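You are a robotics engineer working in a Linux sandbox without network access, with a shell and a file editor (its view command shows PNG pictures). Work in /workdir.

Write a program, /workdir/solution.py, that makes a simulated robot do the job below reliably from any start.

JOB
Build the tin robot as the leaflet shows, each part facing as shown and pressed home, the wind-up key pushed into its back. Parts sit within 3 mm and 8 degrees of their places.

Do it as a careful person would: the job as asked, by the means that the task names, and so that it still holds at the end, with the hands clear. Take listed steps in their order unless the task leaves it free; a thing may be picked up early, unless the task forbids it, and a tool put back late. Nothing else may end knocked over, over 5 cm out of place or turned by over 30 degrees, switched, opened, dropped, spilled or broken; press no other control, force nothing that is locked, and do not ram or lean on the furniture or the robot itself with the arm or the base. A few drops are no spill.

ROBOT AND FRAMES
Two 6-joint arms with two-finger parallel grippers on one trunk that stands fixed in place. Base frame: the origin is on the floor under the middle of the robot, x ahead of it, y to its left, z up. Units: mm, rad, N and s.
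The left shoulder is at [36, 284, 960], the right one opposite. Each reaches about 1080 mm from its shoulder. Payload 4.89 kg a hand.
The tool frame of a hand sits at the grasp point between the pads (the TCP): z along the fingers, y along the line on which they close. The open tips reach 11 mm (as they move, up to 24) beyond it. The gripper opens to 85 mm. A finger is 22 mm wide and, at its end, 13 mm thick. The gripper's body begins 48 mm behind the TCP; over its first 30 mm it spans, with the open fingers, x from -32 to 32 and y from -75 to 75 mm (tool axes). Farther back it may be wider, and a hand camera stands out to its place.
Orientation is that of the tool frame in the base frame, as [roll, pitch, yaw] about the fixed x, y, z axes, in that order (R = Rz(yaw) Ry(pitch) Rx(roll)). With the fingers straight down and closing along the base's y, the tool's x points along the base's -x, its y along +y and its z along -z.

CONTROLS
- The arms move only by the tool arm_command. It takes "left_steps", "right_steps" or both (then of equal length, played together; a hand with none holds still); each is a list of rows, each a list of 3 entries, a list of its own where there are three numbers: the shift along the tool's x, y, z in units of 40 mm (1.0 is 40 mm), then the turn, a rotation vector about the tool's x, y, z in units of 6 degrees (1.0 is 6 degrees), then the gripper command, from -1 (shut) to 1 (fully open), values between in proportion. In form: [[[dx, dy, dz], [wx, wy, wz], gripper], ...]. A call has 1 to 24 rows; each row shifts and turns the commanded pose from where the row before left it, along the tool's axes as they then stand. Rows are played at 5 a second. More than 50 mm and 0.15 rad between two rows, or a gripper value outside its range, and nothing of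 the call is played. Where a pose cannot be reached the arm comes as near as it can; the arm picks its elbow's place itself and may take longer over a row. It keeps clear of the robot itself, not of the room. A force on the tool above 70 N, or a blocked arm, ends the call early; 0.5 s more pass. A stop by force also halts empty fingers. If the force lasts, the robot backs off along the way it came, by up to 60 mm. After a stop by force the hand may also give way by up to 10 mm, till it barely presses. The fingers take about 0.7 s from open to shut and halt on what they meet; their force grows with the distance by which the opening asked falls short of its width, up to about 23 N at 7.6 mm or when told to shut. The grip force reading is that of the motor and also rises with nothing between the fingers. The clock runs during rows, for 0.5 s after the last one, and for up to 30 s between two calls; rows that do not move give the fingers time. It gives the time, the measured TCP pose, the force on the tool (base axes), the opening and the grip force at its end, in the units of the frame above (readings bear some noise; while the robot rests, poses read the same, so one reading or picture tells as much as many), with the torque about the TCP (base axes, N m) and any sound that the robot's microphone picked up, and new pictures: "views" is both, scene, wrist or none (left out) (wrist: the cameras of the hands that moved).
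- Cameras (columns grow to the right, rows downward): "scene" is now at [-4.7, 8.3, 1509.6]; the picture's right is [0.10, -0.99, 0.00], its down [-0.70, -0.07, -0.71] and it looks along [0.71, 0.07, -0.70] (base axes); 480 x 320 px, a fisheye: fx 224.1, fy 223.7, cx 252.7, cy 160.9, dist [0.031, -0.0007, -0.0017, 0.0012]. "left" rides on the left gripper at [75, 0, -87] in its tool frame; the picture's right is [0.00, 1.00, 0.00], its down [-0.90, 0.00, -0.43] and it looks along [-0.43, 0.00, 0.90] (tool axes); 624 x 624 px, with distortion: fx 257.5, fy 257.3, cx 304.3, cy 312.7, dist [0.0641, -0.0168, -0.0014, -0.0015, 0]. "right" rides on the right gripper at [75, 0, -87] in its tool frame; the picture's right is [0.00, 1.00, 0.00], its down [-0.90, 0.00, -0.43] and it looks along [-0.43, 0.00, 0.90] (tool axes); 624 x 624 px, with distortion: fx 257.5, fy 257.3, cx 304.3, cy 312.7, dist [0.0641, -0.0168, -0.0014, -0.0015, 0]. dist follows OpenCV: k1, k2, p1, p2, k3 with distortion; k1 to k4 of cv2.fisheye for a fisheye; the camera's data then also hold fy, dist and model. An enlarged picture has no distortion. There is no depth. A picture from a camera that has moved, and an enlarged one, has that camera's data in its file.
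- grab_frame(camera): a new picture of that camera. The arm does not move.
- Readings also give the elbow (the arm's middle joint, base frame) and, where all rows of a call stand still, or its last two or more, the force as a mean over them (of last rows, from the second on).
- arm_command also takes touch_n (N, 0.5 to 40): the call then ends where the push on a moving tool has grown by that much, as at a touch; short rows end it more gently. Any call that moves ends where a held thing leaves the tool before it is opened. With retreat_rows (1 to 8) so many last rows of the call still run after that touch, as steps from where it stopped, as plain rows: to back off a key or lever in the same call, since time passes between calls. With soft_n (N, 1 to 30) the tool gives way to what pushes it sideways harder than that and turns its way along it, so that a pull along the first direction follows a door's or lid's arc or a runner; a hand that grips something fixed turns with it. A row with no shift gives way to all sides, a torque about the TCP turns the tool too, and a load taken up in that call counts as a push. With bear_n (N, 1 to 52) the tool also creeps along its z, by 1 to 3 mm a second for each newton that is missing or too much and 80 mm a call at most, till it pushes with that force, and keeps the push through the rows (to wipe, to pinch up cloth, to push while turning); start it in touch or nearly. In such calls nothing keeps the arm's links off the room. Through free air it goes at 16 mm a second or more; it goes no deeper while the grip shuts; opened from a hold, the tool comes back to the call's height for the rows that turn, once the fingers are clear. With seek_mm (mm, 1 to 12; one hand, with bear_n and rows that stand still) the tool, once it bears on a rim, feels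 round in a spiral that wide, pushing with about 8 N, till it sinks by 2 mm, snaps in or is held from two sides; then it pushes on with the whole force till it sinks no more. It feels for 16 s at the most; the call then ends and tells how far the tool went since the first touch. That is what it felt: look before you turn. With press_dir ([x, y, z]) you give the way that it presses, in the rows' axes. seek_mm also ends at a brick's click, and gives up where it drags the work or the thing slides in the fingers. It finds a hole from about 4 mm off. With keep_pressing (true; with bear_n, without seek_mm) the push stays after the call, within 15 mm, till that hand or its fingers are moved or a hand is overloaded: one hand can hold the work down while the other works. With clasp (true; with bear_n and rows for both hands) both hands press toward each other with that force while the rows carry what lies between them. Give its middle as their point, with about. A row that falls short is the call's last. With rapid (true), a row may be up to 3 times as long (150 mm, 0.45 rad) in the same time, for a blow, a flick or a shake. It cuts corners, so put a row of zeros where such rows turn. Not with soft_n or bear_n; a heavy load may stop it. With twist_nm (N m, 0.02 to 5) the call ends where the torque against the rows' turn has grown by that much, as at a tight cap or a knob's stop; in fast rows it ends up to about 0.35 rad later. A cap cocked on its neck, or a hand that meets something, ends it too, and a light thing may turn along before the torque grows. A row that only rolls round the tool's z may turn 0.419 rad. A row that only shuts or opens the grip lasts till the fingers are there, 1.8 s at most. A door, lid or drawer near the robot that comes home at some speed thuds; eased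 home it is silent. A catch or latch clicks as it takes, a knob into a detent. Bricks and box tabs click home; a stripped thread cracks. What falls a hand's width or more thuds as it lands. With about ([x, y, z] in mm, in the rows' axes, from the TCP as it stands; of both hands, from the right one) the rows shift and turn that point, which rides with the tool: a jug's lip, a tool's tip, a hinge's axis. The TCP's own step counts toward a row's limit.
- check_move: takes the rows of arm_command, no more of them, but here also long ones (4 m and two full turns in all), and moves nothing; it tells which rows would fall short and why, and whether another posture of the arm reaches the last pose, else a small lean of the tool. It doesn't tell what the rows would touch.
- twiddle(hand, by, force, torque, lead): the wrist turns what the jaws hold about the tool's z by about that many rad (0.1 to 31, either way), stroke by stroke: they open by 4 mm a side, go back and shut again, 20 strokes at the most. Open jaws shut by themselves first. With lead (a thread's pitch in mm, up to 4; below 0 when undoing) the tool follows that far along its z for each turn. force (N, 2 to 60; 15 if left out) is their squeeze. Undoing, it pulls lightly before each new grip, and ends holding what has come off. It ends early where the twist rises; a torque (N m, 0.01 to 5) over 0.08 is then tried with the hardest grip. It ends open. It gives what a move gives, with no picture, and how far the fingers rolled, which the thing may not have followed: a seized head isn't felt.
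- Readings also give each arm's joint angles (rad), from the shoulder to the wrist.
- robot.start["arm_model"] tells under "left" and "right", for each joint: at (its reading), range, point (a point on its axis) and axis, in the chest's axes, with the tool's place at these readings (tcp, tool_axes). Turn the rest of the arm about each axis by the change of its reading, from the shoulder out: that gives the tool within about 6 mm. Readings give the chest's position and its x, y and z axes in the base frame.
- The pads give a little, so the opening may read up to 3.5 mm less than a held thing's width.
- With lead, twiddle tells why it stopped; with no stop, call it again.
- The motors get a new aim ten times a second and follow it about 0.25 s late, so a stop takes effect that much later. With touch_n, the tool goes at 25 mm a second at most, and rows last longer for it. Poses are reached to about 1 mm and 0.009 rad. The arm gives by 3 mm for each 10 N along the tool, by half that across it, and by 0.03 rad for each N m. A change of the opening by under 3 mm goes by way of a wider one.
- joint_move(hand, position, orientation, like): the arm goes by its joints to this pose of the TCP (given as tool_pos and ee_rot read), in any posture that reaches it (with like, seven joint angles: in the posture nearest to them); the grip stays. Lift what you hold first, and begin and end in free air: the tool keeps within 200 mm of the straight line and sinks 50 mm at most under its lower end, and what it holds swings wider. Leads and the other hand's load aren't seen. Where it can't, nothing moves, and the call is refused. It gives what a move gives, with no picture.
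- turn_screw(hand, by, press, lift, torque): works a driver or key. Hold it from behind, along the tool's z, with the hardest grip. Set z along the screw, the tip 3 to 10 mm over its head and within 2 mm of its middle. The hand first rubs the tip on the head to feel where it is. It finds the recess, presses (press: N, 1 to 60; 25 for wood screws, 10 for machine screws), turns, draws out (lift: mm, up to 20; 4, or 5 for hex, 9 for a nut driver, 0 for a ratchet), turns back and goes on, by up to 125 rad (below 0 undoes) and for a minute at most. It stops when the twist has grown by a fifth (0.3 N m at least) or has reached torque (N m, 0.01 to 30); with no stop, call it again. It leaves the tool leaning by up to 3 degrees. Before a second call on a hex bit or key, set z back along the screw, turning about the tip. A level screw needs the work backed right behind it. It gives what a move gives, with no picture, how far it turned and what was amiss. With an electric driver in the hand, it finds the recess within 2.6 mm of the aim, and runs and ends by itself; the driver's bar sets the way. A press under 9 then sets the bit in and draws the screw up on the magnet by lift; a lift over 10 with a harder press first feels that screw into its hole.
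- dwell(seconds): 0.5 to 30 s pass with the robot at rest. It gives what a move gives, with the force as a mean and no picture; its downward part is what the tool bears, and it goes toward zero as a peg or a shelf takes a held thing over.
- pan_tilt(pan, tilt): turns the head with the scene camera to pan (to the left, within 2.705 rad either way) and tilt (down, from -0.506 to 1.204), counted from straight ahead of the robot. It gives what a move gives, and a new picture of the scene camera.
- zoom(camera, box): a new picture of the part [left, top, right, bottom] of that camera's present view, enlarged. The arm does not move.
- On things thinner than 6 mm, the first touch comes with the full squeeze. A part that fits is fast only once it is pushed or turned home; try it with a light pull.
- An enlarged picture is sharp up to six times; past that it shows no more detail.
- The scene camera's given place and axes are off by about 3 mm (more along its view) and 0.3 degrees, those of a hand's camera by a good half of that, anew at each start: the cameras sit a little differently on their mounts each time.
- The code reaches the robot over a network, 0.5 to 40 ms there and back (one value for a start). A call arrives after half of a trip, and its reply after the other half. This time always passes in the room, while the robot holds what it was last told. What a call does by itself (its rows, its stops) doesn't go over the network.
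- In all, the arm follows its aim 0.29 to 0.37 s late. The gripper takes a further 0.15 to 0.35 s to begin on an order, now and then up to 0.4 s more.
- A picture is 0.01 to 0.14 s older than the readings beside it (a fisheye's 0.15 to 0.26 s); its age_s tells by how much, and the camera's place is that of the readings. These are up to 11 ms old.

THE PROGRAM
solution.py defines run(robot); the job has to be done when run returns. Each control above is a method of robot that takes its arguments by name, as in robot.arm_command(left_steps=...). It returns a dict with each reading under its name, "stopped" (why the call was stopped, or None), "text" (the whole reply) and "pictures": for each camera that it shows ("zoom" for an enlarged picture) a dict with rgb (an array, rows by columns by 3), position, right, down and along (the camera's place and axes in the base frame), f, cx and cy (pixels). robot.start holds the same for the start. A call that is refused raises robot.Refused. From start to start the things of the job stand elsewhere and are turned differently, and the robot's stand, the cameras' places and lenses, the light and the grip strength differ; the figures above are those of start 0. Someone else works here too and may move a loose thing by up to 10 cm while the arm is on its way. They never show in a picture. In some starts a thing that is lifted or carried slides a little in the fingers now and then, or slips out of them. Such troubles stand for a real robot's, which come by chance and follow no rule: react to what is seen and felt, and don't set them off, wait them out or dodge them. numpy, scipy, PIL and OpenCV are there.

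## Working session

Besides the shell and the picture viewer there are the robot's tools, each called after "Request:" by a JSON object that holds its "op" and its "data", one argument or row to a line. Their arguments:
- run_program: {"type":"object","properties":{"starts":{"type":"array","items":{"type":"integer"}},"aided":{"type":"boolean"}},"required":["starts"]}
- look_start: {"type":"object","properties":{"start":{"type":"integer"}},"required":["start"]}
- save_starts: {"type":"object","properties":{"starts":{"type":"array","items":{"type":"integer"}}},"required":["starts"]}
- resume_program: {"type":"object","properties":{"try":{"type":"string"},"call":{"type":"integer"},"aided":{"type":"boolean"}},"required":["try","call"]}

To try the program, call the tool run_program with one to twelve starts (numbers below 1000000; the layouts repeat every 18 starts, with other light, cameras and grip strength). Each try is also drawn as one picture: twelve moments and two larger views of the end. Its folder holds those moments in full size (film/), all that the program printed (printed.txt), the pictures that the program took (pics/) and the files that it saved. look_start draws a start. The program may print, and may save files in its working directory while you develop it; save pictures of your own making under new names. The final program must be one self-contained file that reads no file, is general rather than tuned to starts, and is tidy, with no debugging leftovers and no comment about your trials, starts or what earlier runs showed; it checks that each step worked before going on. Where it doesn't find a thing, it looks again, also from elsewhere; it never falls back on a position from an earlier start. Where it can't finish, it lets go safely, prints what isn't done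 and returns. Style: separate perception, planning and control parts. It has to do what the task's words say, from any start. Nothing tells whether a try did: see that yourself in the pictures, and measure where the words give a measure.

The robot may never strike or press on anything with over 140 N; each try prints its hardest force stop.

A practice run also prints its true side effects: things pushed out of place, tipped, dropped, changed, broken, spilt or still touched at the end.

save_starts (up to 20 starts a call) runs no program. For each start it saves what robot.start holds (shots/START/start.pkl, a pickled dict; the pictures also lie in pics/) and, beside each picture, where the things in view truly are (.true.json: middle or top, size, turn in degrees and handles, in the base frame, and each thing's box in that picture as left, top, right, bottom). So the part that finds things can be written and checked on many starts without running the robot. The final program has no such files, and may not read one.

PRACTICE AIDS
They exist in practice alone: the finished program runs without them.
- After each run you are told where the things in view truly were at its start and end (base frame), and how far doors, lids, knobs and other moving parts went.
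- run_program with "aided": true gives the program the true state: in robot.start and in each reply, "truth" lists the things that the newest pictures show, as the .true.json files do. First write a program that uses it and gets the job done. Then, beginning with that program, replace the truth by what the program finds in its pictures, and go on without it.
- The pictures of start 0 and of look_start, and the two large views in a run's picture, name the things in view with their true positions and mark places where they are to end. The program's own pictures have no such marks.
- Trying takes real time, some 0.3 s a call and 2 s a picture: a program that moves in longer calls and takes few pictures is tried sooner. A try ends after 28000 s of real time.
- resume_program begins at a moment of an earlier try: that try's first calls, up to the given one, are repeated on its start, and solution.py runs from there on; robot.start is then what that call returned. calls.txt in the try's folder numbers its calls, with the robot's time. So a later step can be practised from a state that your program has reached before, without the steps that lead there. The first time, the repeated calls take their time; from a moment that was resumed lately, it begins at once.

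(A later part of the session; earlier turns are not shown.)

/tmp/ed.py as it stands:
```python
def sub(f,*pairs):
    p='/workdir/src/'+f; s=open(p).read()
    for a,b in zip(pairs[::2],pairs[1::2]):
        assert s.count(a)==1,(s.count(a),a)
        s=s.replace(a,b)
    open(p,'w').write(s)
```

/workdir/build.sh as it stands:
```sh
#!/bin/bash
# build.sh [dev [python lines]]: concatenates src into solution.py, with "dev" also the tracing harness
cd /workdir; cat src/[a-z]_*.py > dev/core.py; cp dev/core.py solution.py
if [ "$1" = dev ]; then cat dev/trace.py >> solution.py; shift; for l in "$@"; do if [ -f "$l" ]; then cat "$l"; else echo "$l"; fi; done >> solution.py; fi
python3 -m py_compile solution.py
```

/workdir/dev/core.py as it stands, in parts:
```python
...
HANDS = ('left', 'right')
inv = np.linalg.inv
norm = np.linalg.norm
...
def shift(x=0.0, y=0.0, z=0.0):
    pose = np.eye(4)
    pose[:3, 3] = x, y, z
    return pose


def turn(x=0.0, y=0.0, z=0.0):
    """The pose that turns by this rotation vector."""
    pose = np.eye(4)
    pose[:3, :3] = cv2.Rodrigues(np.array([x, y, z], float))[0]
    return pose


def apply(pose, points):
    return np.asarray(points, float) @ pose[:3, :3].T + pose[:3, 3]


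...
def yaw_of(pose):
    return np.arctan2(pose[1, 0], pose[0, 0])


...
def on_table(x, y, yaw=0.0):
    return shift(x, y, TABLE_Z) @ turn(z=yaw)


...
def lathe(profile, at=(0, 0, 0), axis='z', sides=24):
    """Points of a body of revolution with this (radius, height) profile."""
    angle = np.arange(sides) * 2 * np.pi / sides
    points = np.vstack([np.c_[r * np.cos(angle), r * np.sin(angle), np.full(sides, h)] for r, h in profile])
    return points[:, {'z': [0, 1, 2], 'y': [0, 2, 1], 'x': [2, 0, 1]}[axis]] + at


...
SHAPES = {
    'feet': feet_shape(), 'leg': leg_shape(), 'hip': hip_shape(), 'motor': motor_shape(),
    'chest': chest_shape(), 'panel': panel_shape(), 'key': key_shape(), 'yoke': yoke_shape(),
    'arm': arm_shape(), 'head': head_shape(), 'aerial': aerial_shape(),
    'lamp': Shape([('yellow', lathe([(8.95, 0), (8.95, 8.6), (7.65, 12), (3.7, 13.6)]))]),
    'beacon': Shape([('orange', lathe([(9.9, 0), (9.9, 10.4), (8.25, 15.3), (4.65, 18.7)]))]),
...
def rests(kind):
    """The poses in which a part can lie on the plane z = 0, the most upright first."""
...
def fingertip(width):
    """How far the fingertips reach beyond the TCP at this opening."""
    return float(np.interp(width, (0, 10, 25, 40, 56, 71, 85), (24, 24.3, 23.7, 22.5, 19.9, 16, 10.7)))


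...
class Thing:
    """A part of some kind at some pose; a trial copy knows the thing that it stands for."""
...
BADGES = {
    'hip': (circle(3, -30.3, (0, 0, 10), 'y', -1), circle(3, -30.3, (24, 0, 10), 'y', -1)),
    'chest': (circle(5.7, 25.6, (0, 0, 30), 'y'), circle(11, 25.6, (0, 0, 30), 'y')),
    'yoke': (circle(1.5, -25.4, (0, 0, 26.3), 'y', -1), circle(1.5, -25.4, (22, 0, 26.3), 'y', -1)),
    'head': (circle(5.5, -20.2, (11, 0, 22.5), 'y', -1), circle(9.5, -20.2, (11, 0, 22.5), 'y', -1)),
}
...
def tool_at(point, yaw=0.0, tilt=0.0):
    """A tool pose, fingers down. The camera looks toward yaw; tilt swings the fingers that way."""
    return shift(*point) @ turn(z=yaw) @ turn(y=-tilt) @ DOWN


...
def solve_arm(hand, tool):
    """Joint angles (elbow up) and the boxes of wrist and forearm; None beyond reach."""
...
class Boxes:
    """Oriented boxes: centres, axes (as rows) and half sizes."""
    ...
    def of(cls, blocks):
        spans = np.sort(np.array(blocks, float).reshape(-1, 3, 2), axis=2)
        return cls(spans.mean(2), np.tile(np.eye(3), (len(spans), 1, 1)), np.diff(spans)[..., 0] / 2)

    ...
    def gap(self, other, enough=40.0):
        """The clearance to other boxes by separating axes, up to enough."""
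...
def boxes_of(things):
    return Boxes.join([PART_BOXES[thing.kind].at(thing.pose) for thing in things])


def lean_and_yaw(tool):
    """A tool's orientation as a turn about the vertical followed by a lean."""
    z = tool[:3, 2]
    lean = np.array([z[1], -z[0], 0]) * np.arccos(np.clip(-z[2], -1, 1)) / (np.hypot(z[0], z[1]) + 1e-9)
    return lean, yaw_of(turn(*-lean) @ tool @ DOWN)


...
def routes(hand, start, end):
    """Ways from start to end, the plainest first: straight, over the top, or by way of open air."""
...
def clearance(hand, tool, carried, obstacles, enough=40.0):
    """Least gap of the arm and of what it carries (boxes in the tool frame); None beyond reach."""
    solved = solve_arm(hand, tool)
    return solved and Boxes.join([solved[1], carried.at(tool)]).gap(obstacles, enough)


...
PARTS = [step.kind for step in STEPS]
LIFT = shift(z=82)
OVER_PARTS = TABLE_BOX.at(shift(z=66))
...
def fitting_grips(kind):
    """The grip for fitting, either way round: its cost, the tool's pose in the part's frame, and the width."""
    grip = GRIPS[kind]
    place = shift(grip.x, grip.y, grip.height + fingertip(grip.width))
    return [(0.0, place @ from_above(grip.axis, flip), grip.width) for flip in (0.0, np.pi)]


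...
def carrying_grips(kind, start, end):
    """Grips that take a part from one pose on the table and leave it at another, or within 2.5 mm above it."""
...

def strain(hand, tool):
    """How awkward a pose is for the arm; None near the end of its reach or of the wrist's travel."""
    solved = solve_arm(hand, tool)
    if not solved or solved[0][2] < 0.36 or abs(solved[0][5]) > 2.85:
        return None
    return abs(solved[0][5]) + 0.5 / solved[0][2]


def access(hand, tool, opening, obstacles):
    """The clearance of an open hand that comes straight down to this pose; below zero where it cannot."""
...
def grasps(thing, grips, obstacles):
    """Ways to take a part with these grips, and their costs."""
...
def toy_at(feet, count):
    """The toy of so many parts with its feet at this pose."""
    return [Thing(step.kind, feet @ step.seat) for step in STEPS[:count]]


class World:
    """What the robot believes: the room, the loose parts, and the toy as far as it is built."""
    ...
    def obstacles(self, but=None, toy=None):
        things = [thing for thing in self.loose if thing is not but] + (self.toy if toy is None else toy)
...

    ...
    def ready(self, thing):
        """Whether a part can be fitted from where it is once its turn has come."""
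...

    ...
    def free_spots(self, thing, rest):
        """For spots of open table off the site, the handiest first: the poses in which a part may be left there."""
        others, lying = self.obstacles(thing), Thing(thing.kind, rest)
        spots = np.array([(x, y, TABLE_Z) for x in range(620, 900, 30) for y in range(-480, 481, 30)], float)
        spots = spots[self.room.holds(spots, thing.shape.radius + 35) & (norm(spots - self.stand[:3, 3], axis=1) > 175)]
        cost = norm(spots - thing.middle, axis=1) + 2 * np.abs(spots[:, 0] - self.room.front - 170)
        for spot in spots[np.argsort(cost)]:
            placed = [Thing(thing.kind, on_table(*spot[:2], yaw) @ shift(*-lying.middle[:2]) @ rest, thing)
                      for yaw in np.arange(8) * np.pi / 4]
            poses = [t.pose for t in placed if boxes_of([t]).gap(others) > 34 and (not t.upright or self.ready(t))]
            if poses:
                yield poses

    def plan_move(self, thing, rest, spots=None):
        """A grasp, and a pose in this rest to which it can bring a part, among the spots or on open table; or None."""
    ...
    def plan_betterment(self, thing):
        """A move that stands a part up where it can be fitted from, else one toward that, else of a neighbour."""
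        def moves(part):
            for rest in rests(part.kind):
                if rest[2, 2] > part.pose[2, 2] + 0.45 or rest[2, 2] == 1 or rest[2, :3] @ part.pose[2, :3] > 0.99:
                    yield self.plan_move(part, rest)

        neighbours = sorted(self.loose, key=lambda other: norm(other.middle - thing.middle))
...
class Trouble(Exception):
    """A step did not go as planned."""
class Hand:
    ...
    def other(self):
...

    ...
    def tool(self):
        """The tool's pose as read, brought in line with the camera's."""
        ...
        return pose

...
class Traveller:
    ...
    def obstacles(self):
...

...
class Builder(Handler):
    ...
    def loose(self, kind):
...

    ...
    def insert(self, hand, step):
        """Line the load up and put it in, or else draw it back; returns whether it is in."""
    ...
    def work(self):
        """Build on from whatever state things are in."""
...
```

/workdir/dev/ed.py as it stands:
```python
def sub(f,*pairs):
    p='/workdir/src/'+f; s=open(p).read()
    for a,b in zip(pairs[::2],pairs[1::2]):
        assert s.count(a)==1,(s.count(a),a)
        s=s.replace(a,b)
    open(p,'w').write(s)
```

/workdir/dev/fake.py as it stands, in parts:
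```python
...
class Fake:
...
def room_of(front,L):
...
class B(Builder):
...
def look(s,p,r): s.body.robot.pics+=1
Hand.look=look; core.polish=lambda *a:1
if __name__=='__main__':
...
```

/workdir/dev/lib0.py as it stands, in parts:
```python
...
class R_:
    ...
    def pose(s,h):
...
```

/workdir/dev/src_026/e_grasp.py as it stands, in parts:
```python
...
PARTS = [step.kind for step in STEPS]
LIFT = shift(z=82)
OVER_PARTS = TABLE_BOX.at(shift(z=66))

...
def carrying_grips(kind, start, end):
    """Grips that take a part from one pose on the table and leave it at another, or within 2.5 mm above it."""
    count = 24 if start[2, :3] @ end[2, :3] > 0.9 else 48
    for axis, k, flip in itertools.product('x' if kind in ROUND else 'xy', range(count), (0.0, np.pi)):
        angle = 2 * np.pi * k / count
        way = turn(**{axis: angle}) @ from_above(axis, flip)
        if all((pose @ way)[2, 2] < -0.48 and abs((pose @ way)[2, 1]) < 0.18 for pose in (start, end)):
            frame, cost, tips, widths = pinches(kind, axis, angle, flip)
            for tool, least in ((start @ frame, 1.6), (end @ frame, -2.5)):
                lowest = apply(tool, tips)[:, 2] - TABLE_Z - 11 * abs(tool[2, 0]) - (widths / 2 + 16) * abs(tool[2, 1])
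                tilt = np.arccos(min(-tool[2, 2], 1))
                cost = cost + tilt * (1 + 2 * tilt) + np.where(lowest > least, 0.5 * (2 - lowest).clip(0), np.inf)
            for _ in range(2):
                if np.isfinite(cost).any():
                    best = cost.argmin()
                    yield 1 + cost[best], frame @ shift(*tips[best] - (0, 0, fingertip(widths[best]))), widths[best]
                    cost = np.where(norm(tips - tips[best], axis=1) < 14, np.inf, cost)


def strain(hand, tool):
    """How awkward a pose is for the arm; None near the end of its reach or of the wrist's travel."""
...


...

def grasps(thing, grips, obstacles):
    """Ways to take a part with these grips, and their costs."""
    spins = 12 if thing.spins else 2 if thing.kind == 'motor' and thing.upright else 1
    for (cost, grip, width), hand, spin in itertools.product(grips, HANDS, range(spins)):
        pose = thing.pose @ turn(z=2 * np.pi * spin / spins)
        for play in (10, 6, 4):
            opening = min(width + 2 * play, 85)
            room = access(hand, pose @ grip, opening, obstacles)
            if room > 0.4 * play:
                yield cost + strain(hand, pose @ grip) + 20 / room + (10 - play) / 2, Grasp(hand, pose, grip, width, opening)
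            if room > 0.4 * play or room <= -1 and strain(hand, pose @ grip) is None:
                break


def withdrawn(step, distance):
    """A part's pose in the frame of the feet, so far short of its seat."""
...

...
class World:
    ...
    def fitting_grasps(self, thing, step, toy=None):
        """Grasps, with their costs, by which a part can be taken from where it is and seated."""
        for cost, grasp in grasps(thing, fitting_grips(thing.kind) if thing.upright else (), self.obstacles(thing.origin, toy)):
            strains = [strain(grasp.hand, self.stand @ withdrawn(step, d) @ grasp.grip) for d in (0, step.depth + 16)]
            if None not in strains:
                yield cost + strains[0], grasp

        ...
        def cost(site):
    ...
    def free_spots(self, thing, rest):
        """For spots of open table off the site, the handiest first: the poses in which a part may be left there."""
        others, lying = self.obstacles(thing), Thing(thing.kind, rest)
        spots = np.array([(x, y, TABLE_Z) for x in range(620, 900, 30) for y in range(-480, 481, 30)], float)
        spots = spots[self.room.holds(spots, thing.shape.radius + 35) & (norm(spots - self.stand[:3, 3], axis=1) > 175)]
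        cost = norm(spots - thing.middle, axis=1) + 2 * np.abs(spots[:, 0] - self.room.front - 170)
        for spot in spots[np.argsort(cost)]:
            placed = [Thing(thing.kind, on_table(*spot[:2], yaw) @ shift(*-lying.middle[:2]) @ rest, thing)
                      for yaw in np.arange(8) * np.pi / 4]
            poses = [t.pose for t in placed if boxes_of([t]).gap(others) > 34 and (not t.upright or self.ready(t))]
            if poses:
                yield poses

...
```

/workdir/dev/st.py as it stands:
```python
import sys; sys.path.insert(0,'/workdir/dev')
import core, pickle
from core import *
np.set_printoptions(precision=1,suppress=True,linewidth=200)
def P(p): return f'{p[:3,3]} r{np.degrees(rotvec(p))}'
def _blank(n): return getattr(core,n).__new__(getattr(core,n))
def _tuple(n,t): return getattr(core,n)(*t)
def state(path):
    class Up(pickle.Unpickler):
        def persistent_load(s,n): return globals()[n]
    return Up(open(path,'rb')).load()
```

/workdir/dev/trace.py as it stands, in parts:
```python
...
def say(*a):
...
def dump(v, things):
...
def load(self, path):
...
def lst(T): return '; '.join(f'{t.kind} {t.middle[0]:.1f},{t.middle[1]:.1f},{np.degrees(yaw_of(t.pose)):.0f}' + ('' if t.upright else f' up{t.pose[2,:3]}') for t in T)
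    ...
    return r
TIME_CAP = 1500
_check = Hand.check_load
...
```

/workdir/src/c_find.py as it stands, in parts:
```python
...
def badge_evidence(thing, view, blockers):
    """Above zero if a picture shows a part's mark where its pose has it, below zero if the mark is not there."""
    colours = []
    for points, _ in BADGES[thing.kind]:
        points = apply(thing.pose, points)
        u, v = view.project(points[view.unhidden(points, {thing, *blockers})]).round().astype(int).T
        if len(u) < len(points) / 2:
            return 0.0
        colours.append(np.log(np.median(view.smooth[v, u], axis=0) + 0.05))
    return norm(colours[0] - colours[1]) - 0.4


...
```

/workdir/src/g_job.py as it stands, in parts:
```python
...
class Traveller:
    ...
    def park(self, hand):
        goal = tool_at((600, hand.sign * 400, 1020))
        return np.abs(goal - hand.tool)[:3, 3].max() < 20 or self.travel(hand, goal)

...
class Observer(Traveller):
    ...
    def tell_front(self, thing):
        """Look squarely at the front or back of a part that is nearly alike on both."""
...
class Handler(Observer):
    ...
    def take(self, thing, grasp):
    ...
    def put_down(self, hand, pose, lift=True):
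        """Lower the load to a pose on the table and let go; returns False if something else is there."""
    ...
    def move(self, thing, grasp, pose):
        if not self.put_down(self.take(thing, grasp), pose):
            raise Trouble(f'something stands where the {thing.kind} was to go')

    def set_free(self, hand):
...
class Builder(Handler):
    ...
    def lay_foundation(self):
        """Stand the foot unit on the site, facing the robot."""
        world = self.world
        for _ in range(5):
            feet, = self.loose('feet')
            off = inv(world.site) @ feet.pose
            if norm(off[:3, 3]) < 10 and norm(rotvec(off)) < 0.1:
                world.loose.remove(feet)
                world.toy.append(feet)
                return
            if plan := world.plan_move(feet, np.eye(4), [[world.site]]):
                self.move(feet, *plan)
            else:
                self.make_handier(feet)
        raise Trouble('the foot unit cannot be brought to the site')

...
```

```bash
cd /workdir; sed -i 's/return norm(colours\[0\] - colours\[1\]) - 0.4/return norm(colours[0] - colours[1]) - 0.5/' src/c_find.py; ./build.sh dev; pkill -f fake.py; sed -i 's/^Hand.look=look; core.polish=lambda \*a:1/Hand.look=look; core.polish=lambda *a:1; core.badge_evidence=lambda t,*a: float(t.pose is not None and not hasattr(t,"flip")); _tr=core.turned_round\ndef tr(t): x=_tr(t); x.flip=1; return x\ncore.turned_round=tr/' dev/fake.py; cat > /tmp/t9.py <<'E'
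import sys; sys.path.insert(0,'/workdir/dev'); N=eval(sys.argv[1]); sys.argv=sys.argv[:1]+['0']+sys.argv[2:]
from fake import *
class Q(BaseException): pass
class C(B):
    def go(s,hand,goal,lift=False):
        try: return super().go(hand,goal,lift)
        except Trouble:
            st=LIFT@hand.tool if lift else hand.tool
            print(s.n,'built',s.built,[f.name for f in traceback.extract_stack()][-4:-1],hand.name,hand.load and hand.load.kind,'\n start',st[:3,3],np.degrees(np.r_[lean_and_yaw(st)[0][:2],lean_and_yaw(st)[1]]),np.degrees(solve_arm(hand.name,st)[0]),'\n goal',goal[:3,3],np.degrees(np.r_[lean_and_yaw(goal)[0][:2],lean_and_yaw(goal)[1]]),solve_arm(hand.name,goal) and np.degrees(solve_arm(hand.name,goal)[0]),'\n other',hand.other.tool[:3,3],'leaflet',s.world.room.leaflet[:3,3])
            obs={'room':s.world.room.boxes,'things':boxes_of(s.world.things),'over':OVER_PARTS,'other':hand.other.bulk}
            print(' ends',[{k:round(clearance(hand.name,p,hand.carried,o) or -99,1) for k,o in obs.items()} for p in (st,goal)])
            for k,path in enumerate(routes(hand.name,st,goal)):
                bad=[p for p in path if not solve_arm(hand.name,p)]
                if bad: print('  ',k,'unreach',bad[0][:3,3]); continue
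                g=[(clearance(hand.name,p,hand.carried,o),k,i) for i,p in enumerate(path) for k,o in obs.items()]; m=min(g)
                r=np.abs(np.diff([solve_arm(hand.name,p)[0][5] for p in path])).max()
                if k<8: print('  ',k,f'{m[0]:.0f}',m[1:],len(path),path[m[2]][:3,3],f'{r:.1f}')
            raise Q
for n in N:
    r=Fake(); b=C(r); b.n=n; b.parks=b.takes=0
    try: b.work(); print(n,'ok')
    except Q: pass
    except Trouble as e: print(n,e)
E
python3 /tmp/t9.py "[7,9,21,26,27]" 2>&1 | sed 's/np.float64//g' | cut -c1-220 | grep -v "^   1[0-9] \|^   [89] "
```

```text
7 built 0 ['work', 'look_around', 'circle'] right None 
 start [524.2 189.  851.1] [  0.  -24.4  -0. ] [ 48.2  42.2  84.1 143.1 107.9  45.6] 
 goal [572.8 210.5 852.4] [-10.  -0. -90.] [ 43.6  56.6  46.9  96.5  97.3 134. ] 
 other [ 600.  400. 1020.] leaflet [1001.4  -63.   740. ]
 ends [{'room': 40.0, 'things': 40.0, 'over': (30.8), 'other': 40.0}, {'room': 40.0, 'things': (38.2), 'over': (34.0), 'other': (-5.5)}]
   0 -6 ('other', 12) 13 [572.8 210.5 852.4] 0.1
   1 -6 ('other', 13) 15 [572.8 210.5 860. ] 0.1
   2 -6 ('other', 16) 17 [572.8 210.5 852.4] 0.1
   3 -23 ('other', 15) 19 [572.8 210.5 950. ] 0.1
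   4 -23 ('other', 17) 21 [572.8 210.5 963.1] 0.1
   5 -23 ('other', 19) 23 [572.8 210.5 971. ] 0.1
   6 -12 ('other', 22) 25 [566.  202.1 935. ] 0.1
   7 -6 ('other', 27) 28 [572.8 210.5 852.4] 0.2
9 built 9 ['do_step', 'fit_part', 'present'] right key 
 start [ 722.6 -197.4  846.1] [  -0.   -0. -135.] [  7.5  37.   85.6 122.6  90.  142.5] 
 goal [825.2  45.  873.1] [ 0. -0.  0.] [22.7 67.8 23.1 90.8 90.  22.7] 
 other [ 600.  400. 1020.] leaflet [1029.7  147.   740. ]
 ends [{'room': 40.0, 'things': 40.0, 'over': (16.1), 'other': 40.0}, {'room': 40.0, 'things': (15.0), 'over': 40.0, 'other': 40.0}]
   0 -3 ('things', 12) 18 [796.7 -22.3 865.6] 0.1
   1 -3 ('things', 13) 19 [796.7 -22.3 869.5] 0.1
   2 -3 ('things', 14) 21 [796.7 -22.3 900. ] 0.1
   3 7 ('things', 21) 23 [817.5  40.4 911.5] 0.1
   4 7 ('things', 23) 25 [815.   38.8 915.4] 0.1
   5 6 ('things', 26) 28 [816.   39.4 908.5] 0.1
   6 5 ('things', 28) 30 [815.   38.8 910.9] 0.1
   7 0 ('things', 27) 30 [804.6   6.7 903.3] 0.1
21 built 5 ['fetch', 'take', 'take'] right None 
 start [ 564.7 -163.5  911.2] [ 31.4 -31.4  45. ] [  0.4  15.5 135.5 185.9  60.5 -35.2] 
 goal [629.9 248.3 844.1] [ 0.  -0.  67.4] [ 40.8  63.7  35.4  99.1  90.  -26.7] 
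 other [ 600.  400. 1020.] leaflet [967.4  58.7 740. ]
 ends [{'room': 40.0, 'things': 40.0, 'over': 40.0, 'other': 40.0}, {'room': 40.0, 'things': 40.0, 'over': (16.9), 'other': (2.2)}]
   0 2 ('other', 9) 10 [629.9 248.3 844.1] 0.0
   1 2 ('other', 9) 11 [629.9 248.3 860. ] 0.0
   2 2 ('other', 9) 12 [629.9 248.3 900. ] 0.0
   3 2 ('other', 10) 14 [629.9 248.3 950. ] 0.0
   4 2 ('other', 14) 15 [629.9 248.3 844.1] 0.0
   5 2 ('other', 17) 18 [629.9 248.3 844.1] 0.0
   6 2 ('other', 19) 20 [629.9 248.3 844.1] 0.0
   7 2 ('other', 21) 24 [629.9 248.3 900. ] 0.1
26 built 9 ['do_step', 'fit_part', 'present'] right key 
 start [ 673.8 -264.4  846.1] [-0.  -0.  15.2] [  2.   29.6  98.4 128.   90.  -13.2] 
 goal [835.2  30.  873.1] [  0.  -0. 180.] [  21.5   68.1   22.4   90.5   90.  -158.5] 
 other [ 600.  400. 1020.] leaflet [1041.4 -121.1  740. ]
 ends [{'room': 40.0, 'things': 40.0, 'over': (16.1), 'other': 40.0}, {'room': 40.0, 'things': (15.0), 'over': 40.0, 'other': 40.0}]
   0 -8 ('things', 17) 22 [805.9 -23.5 868.2] 0.1
   1 -8 ('things', 18) 23 [805.9 -23.5 870.7] 0.1
   2 -8 ('things', 19) 25 [805.9 -23.5 900. ] 0.1
   3 7 ('things', 25) 27 [827.4  25.5 911.5] 0.1
   4 7 ('things', 27) 29 [824.9  24.  915.4] 0.1
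   5 6 ('things', 30) 32 [825.9  24.6 908.5] 0.1
   6 5 ('things', 32) 34 [824.9  24.  910.9] 0.1
   7 -4 ('things', 24) 29 [810.8 -11.2 903.8] 0.1
27 built 0 ['work', 'look_around', 'circle'] right None 
 start [527.7 187.9 845.4] [ -0.  -24.4   0. ] [ 48.   42.8  84.1 143.7 107.8  45.3] 
 goal [576.3 209.4 846.8] [-10.  -0. -90.] [ 43.3  57.   46.9  97.   97.3 133.8] 
 other [ 600.  400. 1020.] leaflet [ 947.  -106.1  740. ]
 ends [{'room': 40.0, 'things': 40.0, 'over': (25.1), 'other': 40.0}, {'room': 40.0, 'things': 40.0, 'over': (28.3), 'other': (-4.4)}]
   0 -4 ('other', 12) 13 [576.3 209.4 846.8] 0.1
   1 -4 ('other', 13) 15 [576.3 209.4 860. ] 0.1
   2 -4 ('other', 16) 17 [576.3 209.4 846.8] 0.1
   3 -22 ('other', 15) 19 [576.3 209.4 950. ] 0.1
   4 -22 ('other', 17) 21 [576.3 209.4 961.7] 0.1
   5 -22 ('other', 19) 23 [576.3 209.4 968.7] 0.1
   6 -10 ('other', 21) 25 [565.9 196.8 973.4] 0.1
   7 -4 ('other', 27) 28 [576.3 209.4 846.8] 0.2
```

```bash
cd /workdir; cat > /tmp/e1.py <<'E'
import sys; sys.path.insert(0,'/workdir/dev')
from ed import sub
sub('g_job.py', "goal = tool_at((600, hand.sign * 400, 1020))", "goal = tool_at((560, hand.sign * 520, 1020))")
sub('e_grasp.py', """            strains = [strain(grasp.hand, self.stand @ withdrawn(step, d) @ grasp.grip) for d in (0, step.depth + 16)]
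""", """            stages = (step.seat, shift(z=50 * step.side[1]) @ withdrawn(step, step.depth + 16))
            strains = [strain(grasp.hand, self.stand @ stage @ grasp.grip) for stage in stages]
""")
E
python3 /tmp/e1.py; ./build.sh dev; (python3 dev/fake.py "range(0,70,2)" > /tmp/f1.txt &  python3 dev/fake.py "range(1,70,2)" > /tmp/f2.txt; wait); cat /tmp/f1.txt /tmp/f2.txt | grep -v "parts 18.*\[\] $" | cut -c1-250; cat /tmp/f1.txt /tmp/f2.txt | wc -l
```

```text
32 parts 0 t 190 calls 78 pics 78 takes 2 parks 2 cpu 18 ['look_around', 'look_around', 'look_around', 'look_around'] {'Trouble: there is no way to take the feet.', 'Not fitted: feet, lamp, lamp, leg, leg, hip, motor, chest, panel, key, yoke, arm, ar
66 parts 18 t 673 calls 274 pics 110 takes 27 parks 6 cpu 13 ['few calib views'] 
39 parts 18 t 703 calls 289 pics 112 takes 28 parks 5 cpu 21 ['few calib views'] 
70
```

```bash
cd /workdir; cat > /tmp/t10.py <<'E'
import sys; sys.path.insert(0,'/workdir/dev'); sys.argv=sys.argv[:1]+['0']
from fake import *
r=Fake(); b=B(r); b.n=32; b.parks=b.takes=0
try: b.work()
except Trouble as e: print(e)
w=b.world; f=b.loose('feet')[0]; print(f.middle,np.degrees(yaw_of(f.pose)),w.room.front,w.room.leaflet[:3,3],np.degrees(yaw_of(w.room.leaflet)),w.site[:3,3])
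for t in w.loose:
    if norm(t.middle-f.middle)<160: print(t.kind,t.middle)
G=list(carrying_grips('feet',f.pose,on_table(0,0)))+fitting_grips('feet')
for c,g,wd in G:
    tool=f.pose@g
    print(f'{c:.1f} {wd:.0f}',g[:3,3],tool[:3,2],[(strain(h,tool) is not None,strain(h,LIFT@tool) is not None,round(access(h,tool,min(85,wd+12),w.obstacles(f)),1),round(access(h,tool,min(85,wd+12),w.room.boxes),1)) for h in HANDS]) if any(strain(h,tool) for h in HANDS) else 0
print(len(G))
E
python3 /tmp/t10.py | sed 's/np.float64//g' | head -50
```

```text
there is no way to take the feet
[1043.9  399.6  781. ] 61.6361692738254 635 [1065.1  -34.4  740. ] -3.449322743794086 [730. -15. 740.]
feet [1043.9  399.6  781. ]
hip [898.  354.1 752. ]
9.4 52 [-0.  20.3 39.1] [ 0.8 -0.4 -0.5] [(True, True, (-6.5), 15.0), (False, False, -1.0, -1.0)]
10.1 52 [-0.   7.  44.2] [ 0.8 -0.4 -0.5] [(True, True, (-4.7), 15.0), (False, False, -1.0, -1.0)]
9.4 52 [-0.  20.3 39.1] [ 0.8 -0.4 -0.5] [(True, True, -1.0, -1.0), (False, False, -1.0, -1.0)]
10.1 52 [-0.   7.  44.2] [ 0.8 -0.4 -0.5] [(True, True, -1.0, -1.0), (False, False, -1.0, -1.0)]
6.6 52 [-0.  19.  42.1] [ 0.6 -0.3 -0.7] [(True, True, 15.0, 15.0), (False, False, -1.0, -1.0)]
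8.1 52 [-0.  20.4 56.2] [ 0.6 -0.3 -0.7] [(True, True, 15.0, 15.0), (False, False, -1.0, -1.0)]
6.6 52 [-0.  19.  42.1] [ 0.6 -0.3 -0.7] [(True, True, 15.0, 15.0), (False, False, -1.0, -1.0)]
8.1 52 [-0.  20.4 56.2] [ 0.6 -0.3 -0.7] [(True, True, 15.0, 15.0), (False, False, -1.0, -1.0)]
5.4 52 [-0.  18.3 58.2] [ 0.4 -0.2 -0.9] [(True, True, 15.0, 15.0), (False, False, -1.0, -1.0)]
5.7 52 [-0.  21.4 43.6] [ 0.4 -0.2 -0.9] [(True, True, 15.0, 15.0), (False, False, -1.0, -1.0)]
5.4 52 [-0.  18.3 58.2] [ 0.4 -0.2 -0.9] [(True, True, 15.0, 15.0), (False, False, -1.0, -1.0)]
5.7 52 [-0.  21.4 43.6] [ 0.4 -0.2 -0.9] [(True, True, 15.0, 15.0), (False, False, -1.0, -1.0)]
62
```

```bash
cd /workdir; cat > /tmp/e1.py <<'E'
import sys; sys.path.insert(0,'/workdir/dev')
from ed import sub
sub('g_job.py', "            if plan := world.plan_move(feet, np.eye(4), [[world.site]]):", "            askew = [world.site @ turn(z=k * np.pi / 4) for k in range(1, 8)]\n            if plan := world.plan_move(feet, np.eye(4), [[world.site], askew]):")
E
python3 /tmp/e1.py; ./build.sh dev; python3 dev/fake.py "[32]"; cat > dev/standup.py <<'E'
import sys; sys.path.insert(0,'/workdir/dev'); KS=sys.argv[1:] ; sys.argv=sys.argv[:1]+['0']
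from fake import *
for kind in KS or SHAPES:
    for i,rest in enumerate(rests(kind)):
        if i==0: continue
        out=[]
        for x,y,yaw in ((760,250,0),(760,250,1.6),(850,-200,2.4),(680,-300,4),(900,60,5.3)):
            w=World(room_of(585,on_table(1040,0))); w.site=on_table(715,0,-np.pi/2); w.toy=toy_at(w.site,max(1,PARTS.index(kind)))
            t=Thing(kind,on_table(x,y,yaw)@shift(*-apply(rest,SHAPES[kind].middle)[:2])@rest); w.loose=[t]; seq=''
            for m in range(5):
                if t.upright and w.ready(t): break
                plan=w.plan_betterment(t)
                if not plan: seq+='X'; break
                t.pose=plan[2]; seq+='%x'%np.argmax([r[2,:3]@t.pose[2,:3] for r in rests(kind)])
            out.append(seq)
        print(kind,i,np.round(rest[2,:3],2).tolist(),out,flush=True)
E
(python3 dev/standup.py lamp leg hip motor chest panel key > /tmp/f1.txt & python3 dev/standup.py yoke arm collar head beacon aerial feet > /tmp/f2.txt; wait); cat /tmp/f1.txt /tmp/f2.txt
```

```text
32 parts 18 t 687 calls 277 pics 110 takes 26 parks 5 cpu 18 [] 
lamp 1 [-0.0, 1.0, 0.0] ['0', '0', '0', '0', '10']
lamp 2 [-0.0, 0.0, -1.0] ['11111', '11111', '10', '11111', '10']
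leg 1 [-0.0, 1.0, 0.0] ['0', '0', '0', '0', '10']
hip 1 [0.0, -0.0, -1.0] ['11111', '11111', '11111', '11111', '11111']
motor 1 [0.0, -1.0, 0.0] ['0', '0', '0', '0', '10']
motor 2 [-0.0, 1.0, 0.0] ['0', '0', '0', '0', '20']
motor 3 [1.0, -0.0, 0.0] ['0', '0', '0', '0', '30']
motor 4 [-1.0, -0.0, 0.0] ['0', '0', '0', '0', '40']
motor 5 [0.0, -0.16, -0.99] ['11111', '10', '10', '10', '40']
motor 6 [-0.0, 0.16, -0.99] ['11111', '20', '20', '10', '30']
chest 1 [0.0, -1.0, 0.0] ['0', '0', '0', '0', '10']
chest 2 [-0.0, 1.0, 0.0] ['0', '0', '0', '0', '20']
chest 3 [1.0, -0.0, 0.0] ['0', '0', '0', '0', '30']
chest 4 [-1.0, -0.0, 0.0] ['0', '0', '0', '0', '40']
chest 5 [0.0, 0.0, -1.0] ['11111', '20', '20', '10', '10']
panel 1 [0.0, -1.0, 0.0] ['0', '0', '0', '0', '10']
panel 2 [-0.0, 1.0, -0.02] ['0', '0', '0', '0', '22222']
panel 3 [0.0, 0.0, -1.0] ['11111', '20', '20', '10', '310']
key 1 [0.96, 0.28, 0.0] ['X', 'X', 'X', 'X', 'X']
key 2 [-0.96, 0.28, 0.0] ['X', 'X', 'X', 'X', 'X']
key 3 [0.0, -1.0, 0.0] ['0', '0', '0', '0', '30']
yoke 1 [0.0, 0.9, 0.45] ['0', '0', '0', '0', '10']
yoke 2 [0.0, -0.9, 0.43] ['0', '0', '0', '0', '20']
yoke 3 [0.0, -0.72, -0.69] ['20', '20', '20', '20', 'X']
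yoke 4 [0.0, 0.71, -0.7] ['10', '10', '10', '10', 'X']
yoke 5 [0.52, -0.0, -0.85] ['55555', '55555', '55555', '55555', '55555']
yoke 6 [-0.52, -0.0, -0.85] ['66666', '66666', '66666', '66666', '66666']
yoke 7 [0.0, 0.0, -1.0] ['77777', '77777', '77777', '77777', '77777']
arm 1 [-0.93, -0.01, 0.37] ['0', '0', '0', '0', '10']
arm 2 [0.93, -0.01, 0.37] ['0', '0', '0', '0', '20']
arm 3 [-1.0, -0.04, 0.0] ['0', '0', '0', '0', '33333']
arm 4 [1.0, -0.04, 0.0] ['0', '0', '0', '0', 'X']
arm 5 [0.0, -1.0, 0.0] ['0', '0', '0', '0', '50']
arm 6 [-0.92, 0.05, -0.38] ['10', '10', '10', '10', '10']
arm 7 [0.92, 0.05, -0.38] ['20', '20', '20', '20', '20']
arm 8 [-0.62, 0.17, -0.77] ['10', '10', '10', '10', 'X']
arm 9 [0.62, 0.17, -0.77] ['20', '20', '20', '20', 'X']
arm 10 [0.0, 0.24, -0.97] ['50', 'aaaaa', 'aaaaa', '50', 'a50']
collar 1 [-0.0, 1.0, 0.0] ['0', '0', '0', '0', '10']
head 1 [-0.0, 1.0, 0.08] ['0', '0', '0', '0', '11111']
head 2 [0.0, -1.0, 0.0] ['0', '0', '0', '0', '20']
head 3 [1.0, -0.0, 0.0] ['0', '0', '0', '0', '30']
head 4 [-1.0, -0.0, 0.0] ['0', '0', '0', '0', '40']
head 5 [0.0, 0.44, -0.9] ['11111', '10', '10', '10', '510']
head 6 [0.0, -0.44, -0.9] ['22222', '20', '20', '20', '62222']
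beacon 1 [-0.0, 1.0, 0.0] ['0', '0', '0', '0', 'X']
beacon 2 [-0.0, 0.0, -1.0] ['10', '10', '10', '11111', '110']
aerial 1 [-0.0, 0.99, -0.11] ['0', '0', '0', '0', 'X']
feet 1 [-0.98, -0.0, -0.21] ['0', '0', '0', '0', '10']
feet 2 [0.98, -0.0, -0.21] ['0', '0', '0', '0', '20']
feet 3 [0.0, -0.93, -0.38] ['0', '33333', '33333', '0', 'X']
feet 4 [-0.74, -0.54, -0.4] ['X', 'X', 'X', 'X', 'X']
feet 5 [0.74, -0.54, -0.4] ['X', 'X', 'X', 'X', 'X']
feet 6 [-0.71, 0.52, -0.48] ['X', 'X', 'X', 'X', 'X']
feet 7 [0.71, 0.52, -0.48] ['X', 'X', 'X', 'X', 'X']
feet 8 [-0.0, 0.86, -0.51] ['88888', '88888', '88888', '88888', 'X']
```

```bash
cd /workdir; cat > /tmp/e1.py <<'E'
import sys; sys.path.insert(0,'/workdir/dev')
from ed import sub
sub('e_grasp.py', """def strain(hand, tool):""", '''def better_rests(thing):
    """The rests that are a good deal nearer to upright than a part's own."""
    return [rest for rest in rests(thing.kind) if rest[2, 2] > min(thing.pose[2, 2] + 0.45, 0.99)]


def strain(hand, tool):''',
'''        """For spots of open table off the site, the handiest first: the poses in which a part may be left there."""
        others, lying = self.obstacles(thing), Thing(thing.kind, rest)
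''', '''        """For spots of open table, the handiest first: poses there from which a part can be fitted or righted."""
        def useful(placed):
            return self.ready(placed) if placed.upright else any(grasps(placed, righting, others))

        others, lying = self.obstacles(thing), Thing(thing.kind, on_table(0, 0) @ rest)
        righting = [grip for better in better_rests(lying) if not lying.upright
                    for grip in carrying_grips(thing.kind, lying.pose, on_table(0, 0) @ better)]
''',
"""        for spot in spots[np.argsort(cost)]:
""", """        for spot in spots[np.argsort(cost)] if righting or lying.upright else ():
""",
"if boxes_of([t]).gap(others) > 34 and (not t.upright or self.ready(t))]", "if boxes_of([t]).gap(others) > 34 and useful(t)]",
"""            for rest in rests(part.kind):
                if rest[2, 2] > part.pose[2, 2] + 0.45 or rest[2, 2] == 1 or rest[2, :3] @ part.pose[2, :3] > 0.99:
                    yield self.plan_move(part, rest)
""", """            same = [] if part.upright else [inv(on_table(*part.pose[:2, 3])) @ part.pose]
            return (self.plan_move(part, rest) for rest in better_rests(part) + same)
""")
E
python3 /tmp/e1.py; ./build.sh dev; (python3 dev/standup.py lamp leg hip motor chest panel key > /tmp/f1.txt & python3 dev/standup.py yoke arm collar head beacon aerial feet > /tmp/f2.txt; wait); cat /tmp/f1.txt /tmp/f2.txt | grep "X\|'.....'"; python3 - <<'E'
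import sys; sys.path.insert(0,'/workdir/dev')
from core import *
for kind in ('hip','yoke','key'):
    s=SHAPES[kind]; seen=[]
    for e in ConvexHull(s.points).equations:
        if any(e[:3]@o>.99 for o in seen): continue
        pose=turn(x=-np.arccos(np.clip(-e[2],-1,1)))@turn(z=np.arctan2(e[0],e[1])); p=apply(pose,s.points-s.centre)
        m=0
        for a in np.radians(np.arange(1,30)):
            r=lathe([(np.sin(a),-np.cos(a))],sides=12)
            if (p@r.T).max(0).min()>-p[:,2].min()-.03: m=np.degrees(a)
        if m>=4: seen.append(e[:3]); print(kind,np.round(-e[:3],2),round(m))
E
```

```text
lamp 1 [-0.0, 1.0, 0.0] ['0', '0', '0', '0', '10']
lamp 2 [-0.0, 0.0, -1.0] ['11111', '11111', '10', '11111', '10']
leg 1 [-0.0, 1.0, 0.0] ['0', '0', '0', '0', '10']
hip 1 [0.0, -0.0, -1.0] ['X', 'X', 'X', 'X', 'X']
motor 1 [0.0, -1.0, 0.0] ['0', '0', '0', '0', '10']
motor 2 [-0.0, 1.0, 0.0] ['0', '0', '0', '0', '20']
motor 3 [1.0, -0.0, 0.0] ['0', '0', '0', '0', '30']
motor 4 [-1.0, -0.0, 0.0] ['0', '0', '0', '0', '40']
motor 5 [0.0, -0.16, -0.99] ['11111', '10', '10', '10', '40']
motor 6 [-0.0, 0.16, -0.99] ['11111', '20', '20', '10', '30']
chest 1 [0.0, -1.0, 0.0] ['0', '0', '0', '0', '10']
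chest 2 [-0.0, 1.0, 0.0] ['0', '0', '0', '0', '20']
chest 3 [1.0, -0.0, 0.0] ['0', '0', '0', '0', '30']
chest 4 [-1.0, -0.0, 0.0] ['0', '0', '0', '0', '40']
chest 5 [0.0, 0.0, -1.0] ['11111', '20', '20', '10', '10']
panel 1 [0.0, -1.0, 0.0] ['0', '0', '0', '0', '10']
panel 2 [-0.0, 1.0, -0.02] ['0', '0', '0', '0', '22222']
panel 3 [0.0, 0.0, -1.0] ['11111', '20', '20', '10', '310']
key 1 [0.96, 0.28, 0.0] ['X', 'X', 'X', 'X', 'X']
key 2 [-0.96, 0.28, 0.0] ['X', 'X', 'X', 'X', 'X']
key 3 [0.0, -1.0, 0.0] ['0', '0', '0', '0', '30']
yoke 1 [0.0, 0.9, 0.45] ['0', '0', '0', '0', '10']
yoke 2 [0.0, -0.9, 0.43] ['0', '0', '0', '0', '20']
yoke 3 [0.0, -0.72, -0.69] ['20', '20', '20', '20', 'X']
yoke 4 [0.0, 0.71, -0.7] ['10', '10', '10', '10', 'X']
yoke 5 [0.52, -0.0, -0.85] ['X', 'X', 'X', 'X', 'X']
yoke 6 [-0.52, -0.0, -0.85] ['X', 'X', 'X', 'X', 'X']
yoke 7 [0.0, 0.0, -1.0] ['X', 'X', 'X', 'X', 'X']
arm 1 [-0.93, -0.01, 0.37] ['0', '0', '0', '0', '10']
arm 2 [0.93, -0.01, 0.37] ['0', '0', '0', '0', '20']
arm 3 [-1.0, -0.04, 0.0] ['0', '0', '0', '0', '30']
arm 4 [1.0, -0.04, 0.0] ['0', '0', '0', '0', 'X']
arm 5 [0.0, -1.0, 0.0] ['0', '0', '0', '0', '50']
arm 6 [-0.92, 0.05, -0.38] ['10', '10', '10', '10', '10']
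arm 7 [0.92, 0.05, -0.38] ['20', '20', '20', '20', '20']
arm 8 [-0.62, 0.17, -0.77] ['10', '10', '10', '10', 'X']
arm 9 [0.62, 0.17, -0.77] ['20', '20', '20', '20', 'X']
arm 10 [0.0, 0.24, -0.97] ['50', 'a5555', 'a5555', '50', 'a50']
collar 1 [-0.0, 1.0, 0.0] ['0', '0', '0', '0', '10']
head 1 [-0.0, 1.0, 0.08] ['0', '0', '0', '0', '11111']
head 2 [0.0, -1.0, 0.0] ['0', '0', '0', '0', '20']
head 3 [1.0, -0.0, 0.0] ['0', '0', '0', '0', '30']
head 4 [-1.0, -0.0, 0.0] ['0', '0', '0', '0', '40']
head 5 [0.0, 0.44, -0.9] ['11111', '10', '10', '10', '510']
head 6 [0.0, -0.44, -0.9] ['22222', '20', '20', '20', '62222']
beacon 1 [-0.0, 1.0, 0.0] ['0', '0', '0', '0', 'X']
beacon 2 [-0.0, 0.0, -1.0] ['10', '10', '10', '11111', '11111']
aerial 1 [-0.0, 0.99, -0.11] ['0', '0', '0', '0', 'X']
feet 1 [-0.98, -0.0, -0.21] ['0', '0', '0', '0', '10']
feet 2 [0.98, -0.0, -0.21] ['0', '0', '0', '0', '20']
feet 3 [0.0, -0.93, -0.38] ['0', '33333', '33333', '0', 'X']
feet 4 [-0.74, -0.54, -0.4] ['X', 'X', 'X', 'X', 'X']
feet 5 [0.74, -0.54, -0.4] ['X', 'X', 'X', 'X', 'X']
feet 6 [-0.71, 0.52, -0.48] ['X', 'X', 'X', 'X', 'X']
feet 7 [0.71, 0.52, -0.48] ['X', 'X', 'X', 'X', 'X']
feet 8 [-0.0, 0.86, -0.51] ['88888', '88888', '88888', '88888', 'X']
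hip [ 1. -0. -0.] 7
hip [0. 1. 0.] 8
hip [-0. -0. -1.] 29
hip [-1.  0.  0.] 7
hip [-0.  0.  1.] 29
hip [-0. -1. -0.] 9
yoke [-0.01  0.71 -0.7 ] 29
yoke [0.01 0.9  0.44] 29
yoke [ 0.01 -0.9   0.43] 29
yoke [ 0.   -0.72 -0.69] 29
yoke [-0.38 -0.   -0.92] 26
yoke [ 0.52 -0.   -0.85] 29
yoke [-0. -0.  1.] 29
yoke [-0.37 -0.28 -0.88] 5
yoke [-0.52 -0.   -0.85] 29
yoke [ 0.  0. -1.] 13
yoke [ 0.38 -0.   -0.92] 27
yoke [ 0.37 -0.28 -0.88] 6
key [-0.    0.12 -0.99] 29
key [0.   0.12 0.99] 29
key [ 0.25 -0.1  -0.96] 29
key [ 0.04 -0.27 -0.96] 29
key [ 0.2  -0.16  0.97] 29
key [-0.25 -0.1   0.96] 29
key [ 0.96  0.28 -0.  ] 15
key [-0.25 -0.1  -0.96] 29
key [-0.04 -0.27  0.96] 29
key [-0.96  0.28  0.  ] 15
key [ 0. -1.  0.] 10
key [ 0.61 -0.79 -0.  ] 5
key [-0.61 -0.79 -0.  ] 5
key [-0.  1. -0.] 5
```

```bash
cd /workdir; cat > /tmp/e1.py <<'E'
import sys; sys.path.insert(0,'/workdir/dev')
from ed import sub
sub('e_grasp.py', """                    yield 1 + cost[best], frame @ shift(*tips[best] - (0, 0, fingertip(widths[best]))), widths[best]
""", """                    grip = frame @ shift(*tips[best] - (0, 0, fingertip(widths[best])))
                    if practicable(end @ grip, widths[best] + 12):
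                        yield 1 + cost[best], grip, widths[best]
""",
'''def grasps(thing, grips, obstacles):''', '''def practicable(tool, opening):
    """Whether an arm can hold the tool at this height and lean at all, given a handy spot and yaw."""
    poses = (shift(740, 300) @ turn(z=yaw) @ shift(*-tool[:2, 3]) @ tool for yaw in YAWS)
    return any(access('left', pose, opening, Boxes.of([])) > 0 for pose in poses)


def grasps(thing, grips, obstacles):''',
"LIFT = shift(z=82)\n", "YAWS = np.arange(8) * np.pi / 4\nLIFT = shift(z=82)\n",
"""rest, thing)
                      for yaw in np.arange(8) * np.pi / 4]""", "rest, thing) for yaw in YAWS]")
sub('g_job.py', "turn(z=k * np.pi / 4) for k in range(1, 8)]", "turn(z=yaw) for yaw in YAWS[1:]]")
E
python3 /tmp/e1.py; ./build.sh dev; (python3 dev/standup.py lamp leg hip motor chest panel key > /tmp/f1.txt & python3 dev/standup.py yoke arm collar head beacon aerial feet > /tmp/f2.txt; wait); cat /tmp/f1.txt /tmp/f2.txt | grep "X\|'[0-9a]\{4,5\}'"
```

```text
hip 1 [0.0, -0.0, -1.0] ['X', 'X', 'X', 'X', 'X']
key 1 [0.96, 0.28, 0.0] ['X', 'X', 'X', 'X', 'X']
key 2 [-0.96, 0.28, 0.0] ['X', 'X', 'X', 'X', 'X']
yoke 3 [0.0, -0.72, -0.69] ['20', '20', '20', '20', 'X']
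yoke 4 [0.0, 0.71, -0.7] ['10', '10', '10', '10', 'X']
yoke 5 [0.52, -0.0, -0.85] ['X', 'X', 'X', 'X', 'X']
yoke 6 [-0.52, -0.0, -0.85] ['X', 'X', 'X', 'X', 'X']
yoke 7 [0.0, 0.0, -1.0] ['X', 'X', 'X', 'X', 'X']
arm 4 [1.0, -0.04, 0.0] ['0', '0', '0', '0', 'X']
arm 8 [-0.62, 0.17, -0.77] ['10', '10', '10', '10', 'X']
arm 9 [0.62, 0.17, -0.77] ['20', '20', '20', '20', 'X']
beacon 1 [-0.0, 1.0, 0.0] ['0', '0', '0', '0', 'X']
aerial 1 [-0.0, 0.99, -0.11] ['0', '0', '0', '0', 'X']
feet 3 [0.0, -0.93, -0.38] ['0', '30', '30', '0', 'X']
feet 4 [-0.74, -0.54, -0.4] ['X', 'X', 'X', 'X', 'X']
feet 5 [0.74, -0.54, -0.4] ['X', 'X', 'X', 'X', 'X']
feet 6 [-0.71, 0.52, -0.48] ['X', 'X', 'X', 'X', 'X']
feet 7 [0.71, 0.52, -0.48] ['X', 'X', 'X', 'X', 'X']
feet 8 [-0.0, 0.86, -0.51] ['X', 'X', 'X', 'X', 'X']
```

```bash
cd /workdir; cat > /tmp/e1.py <<'E'
import sys; sys.path.insert(0,'/workdir/dev')
from ed import sub
sub('g_job.py', """        if not self.put_down(self.take(thing, grasp), pose):
            raise Trouble(f'something stands where the {thing.kind} was to go')
""", """        toppled = not thing.upright
        if not self.put_down(self.take(thing, grasp), pose):
            raise Trouble(f'something stands where the {thing.kind} was to go')
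        if toppled:
            self.tell_front(thing)
""")
E
python3 /tmp/e1.py; cat >> /tmp/x.py <<'E'
E
python3 - <<'E'
s=open('/workdir/dev/trace.py').read()
s=s.replace("TIME_CAP = 1500","""_badge = badge_evidence
def badge_evidence(t, v, b):
    r = _badge(t, v, b)
    if r: say('  badge', lst([t]), v.n, round(float(r), 2)); dump(v, [t])
    return r
TIME_CAP = 2200""")
open('/workdir/dev/trace.py','w').write(s)
E
./build.sh dev; python3 dev/fake.py "[0,1]" 0.2
```

```text
0 parts 18 t 768 calls 301 pics 117 takes 28 parks 9 cpu 20 [] 
1 parts 18 t 668 calls 266 pics 108 takes 24 parks 11 cpu 17 [] 
```

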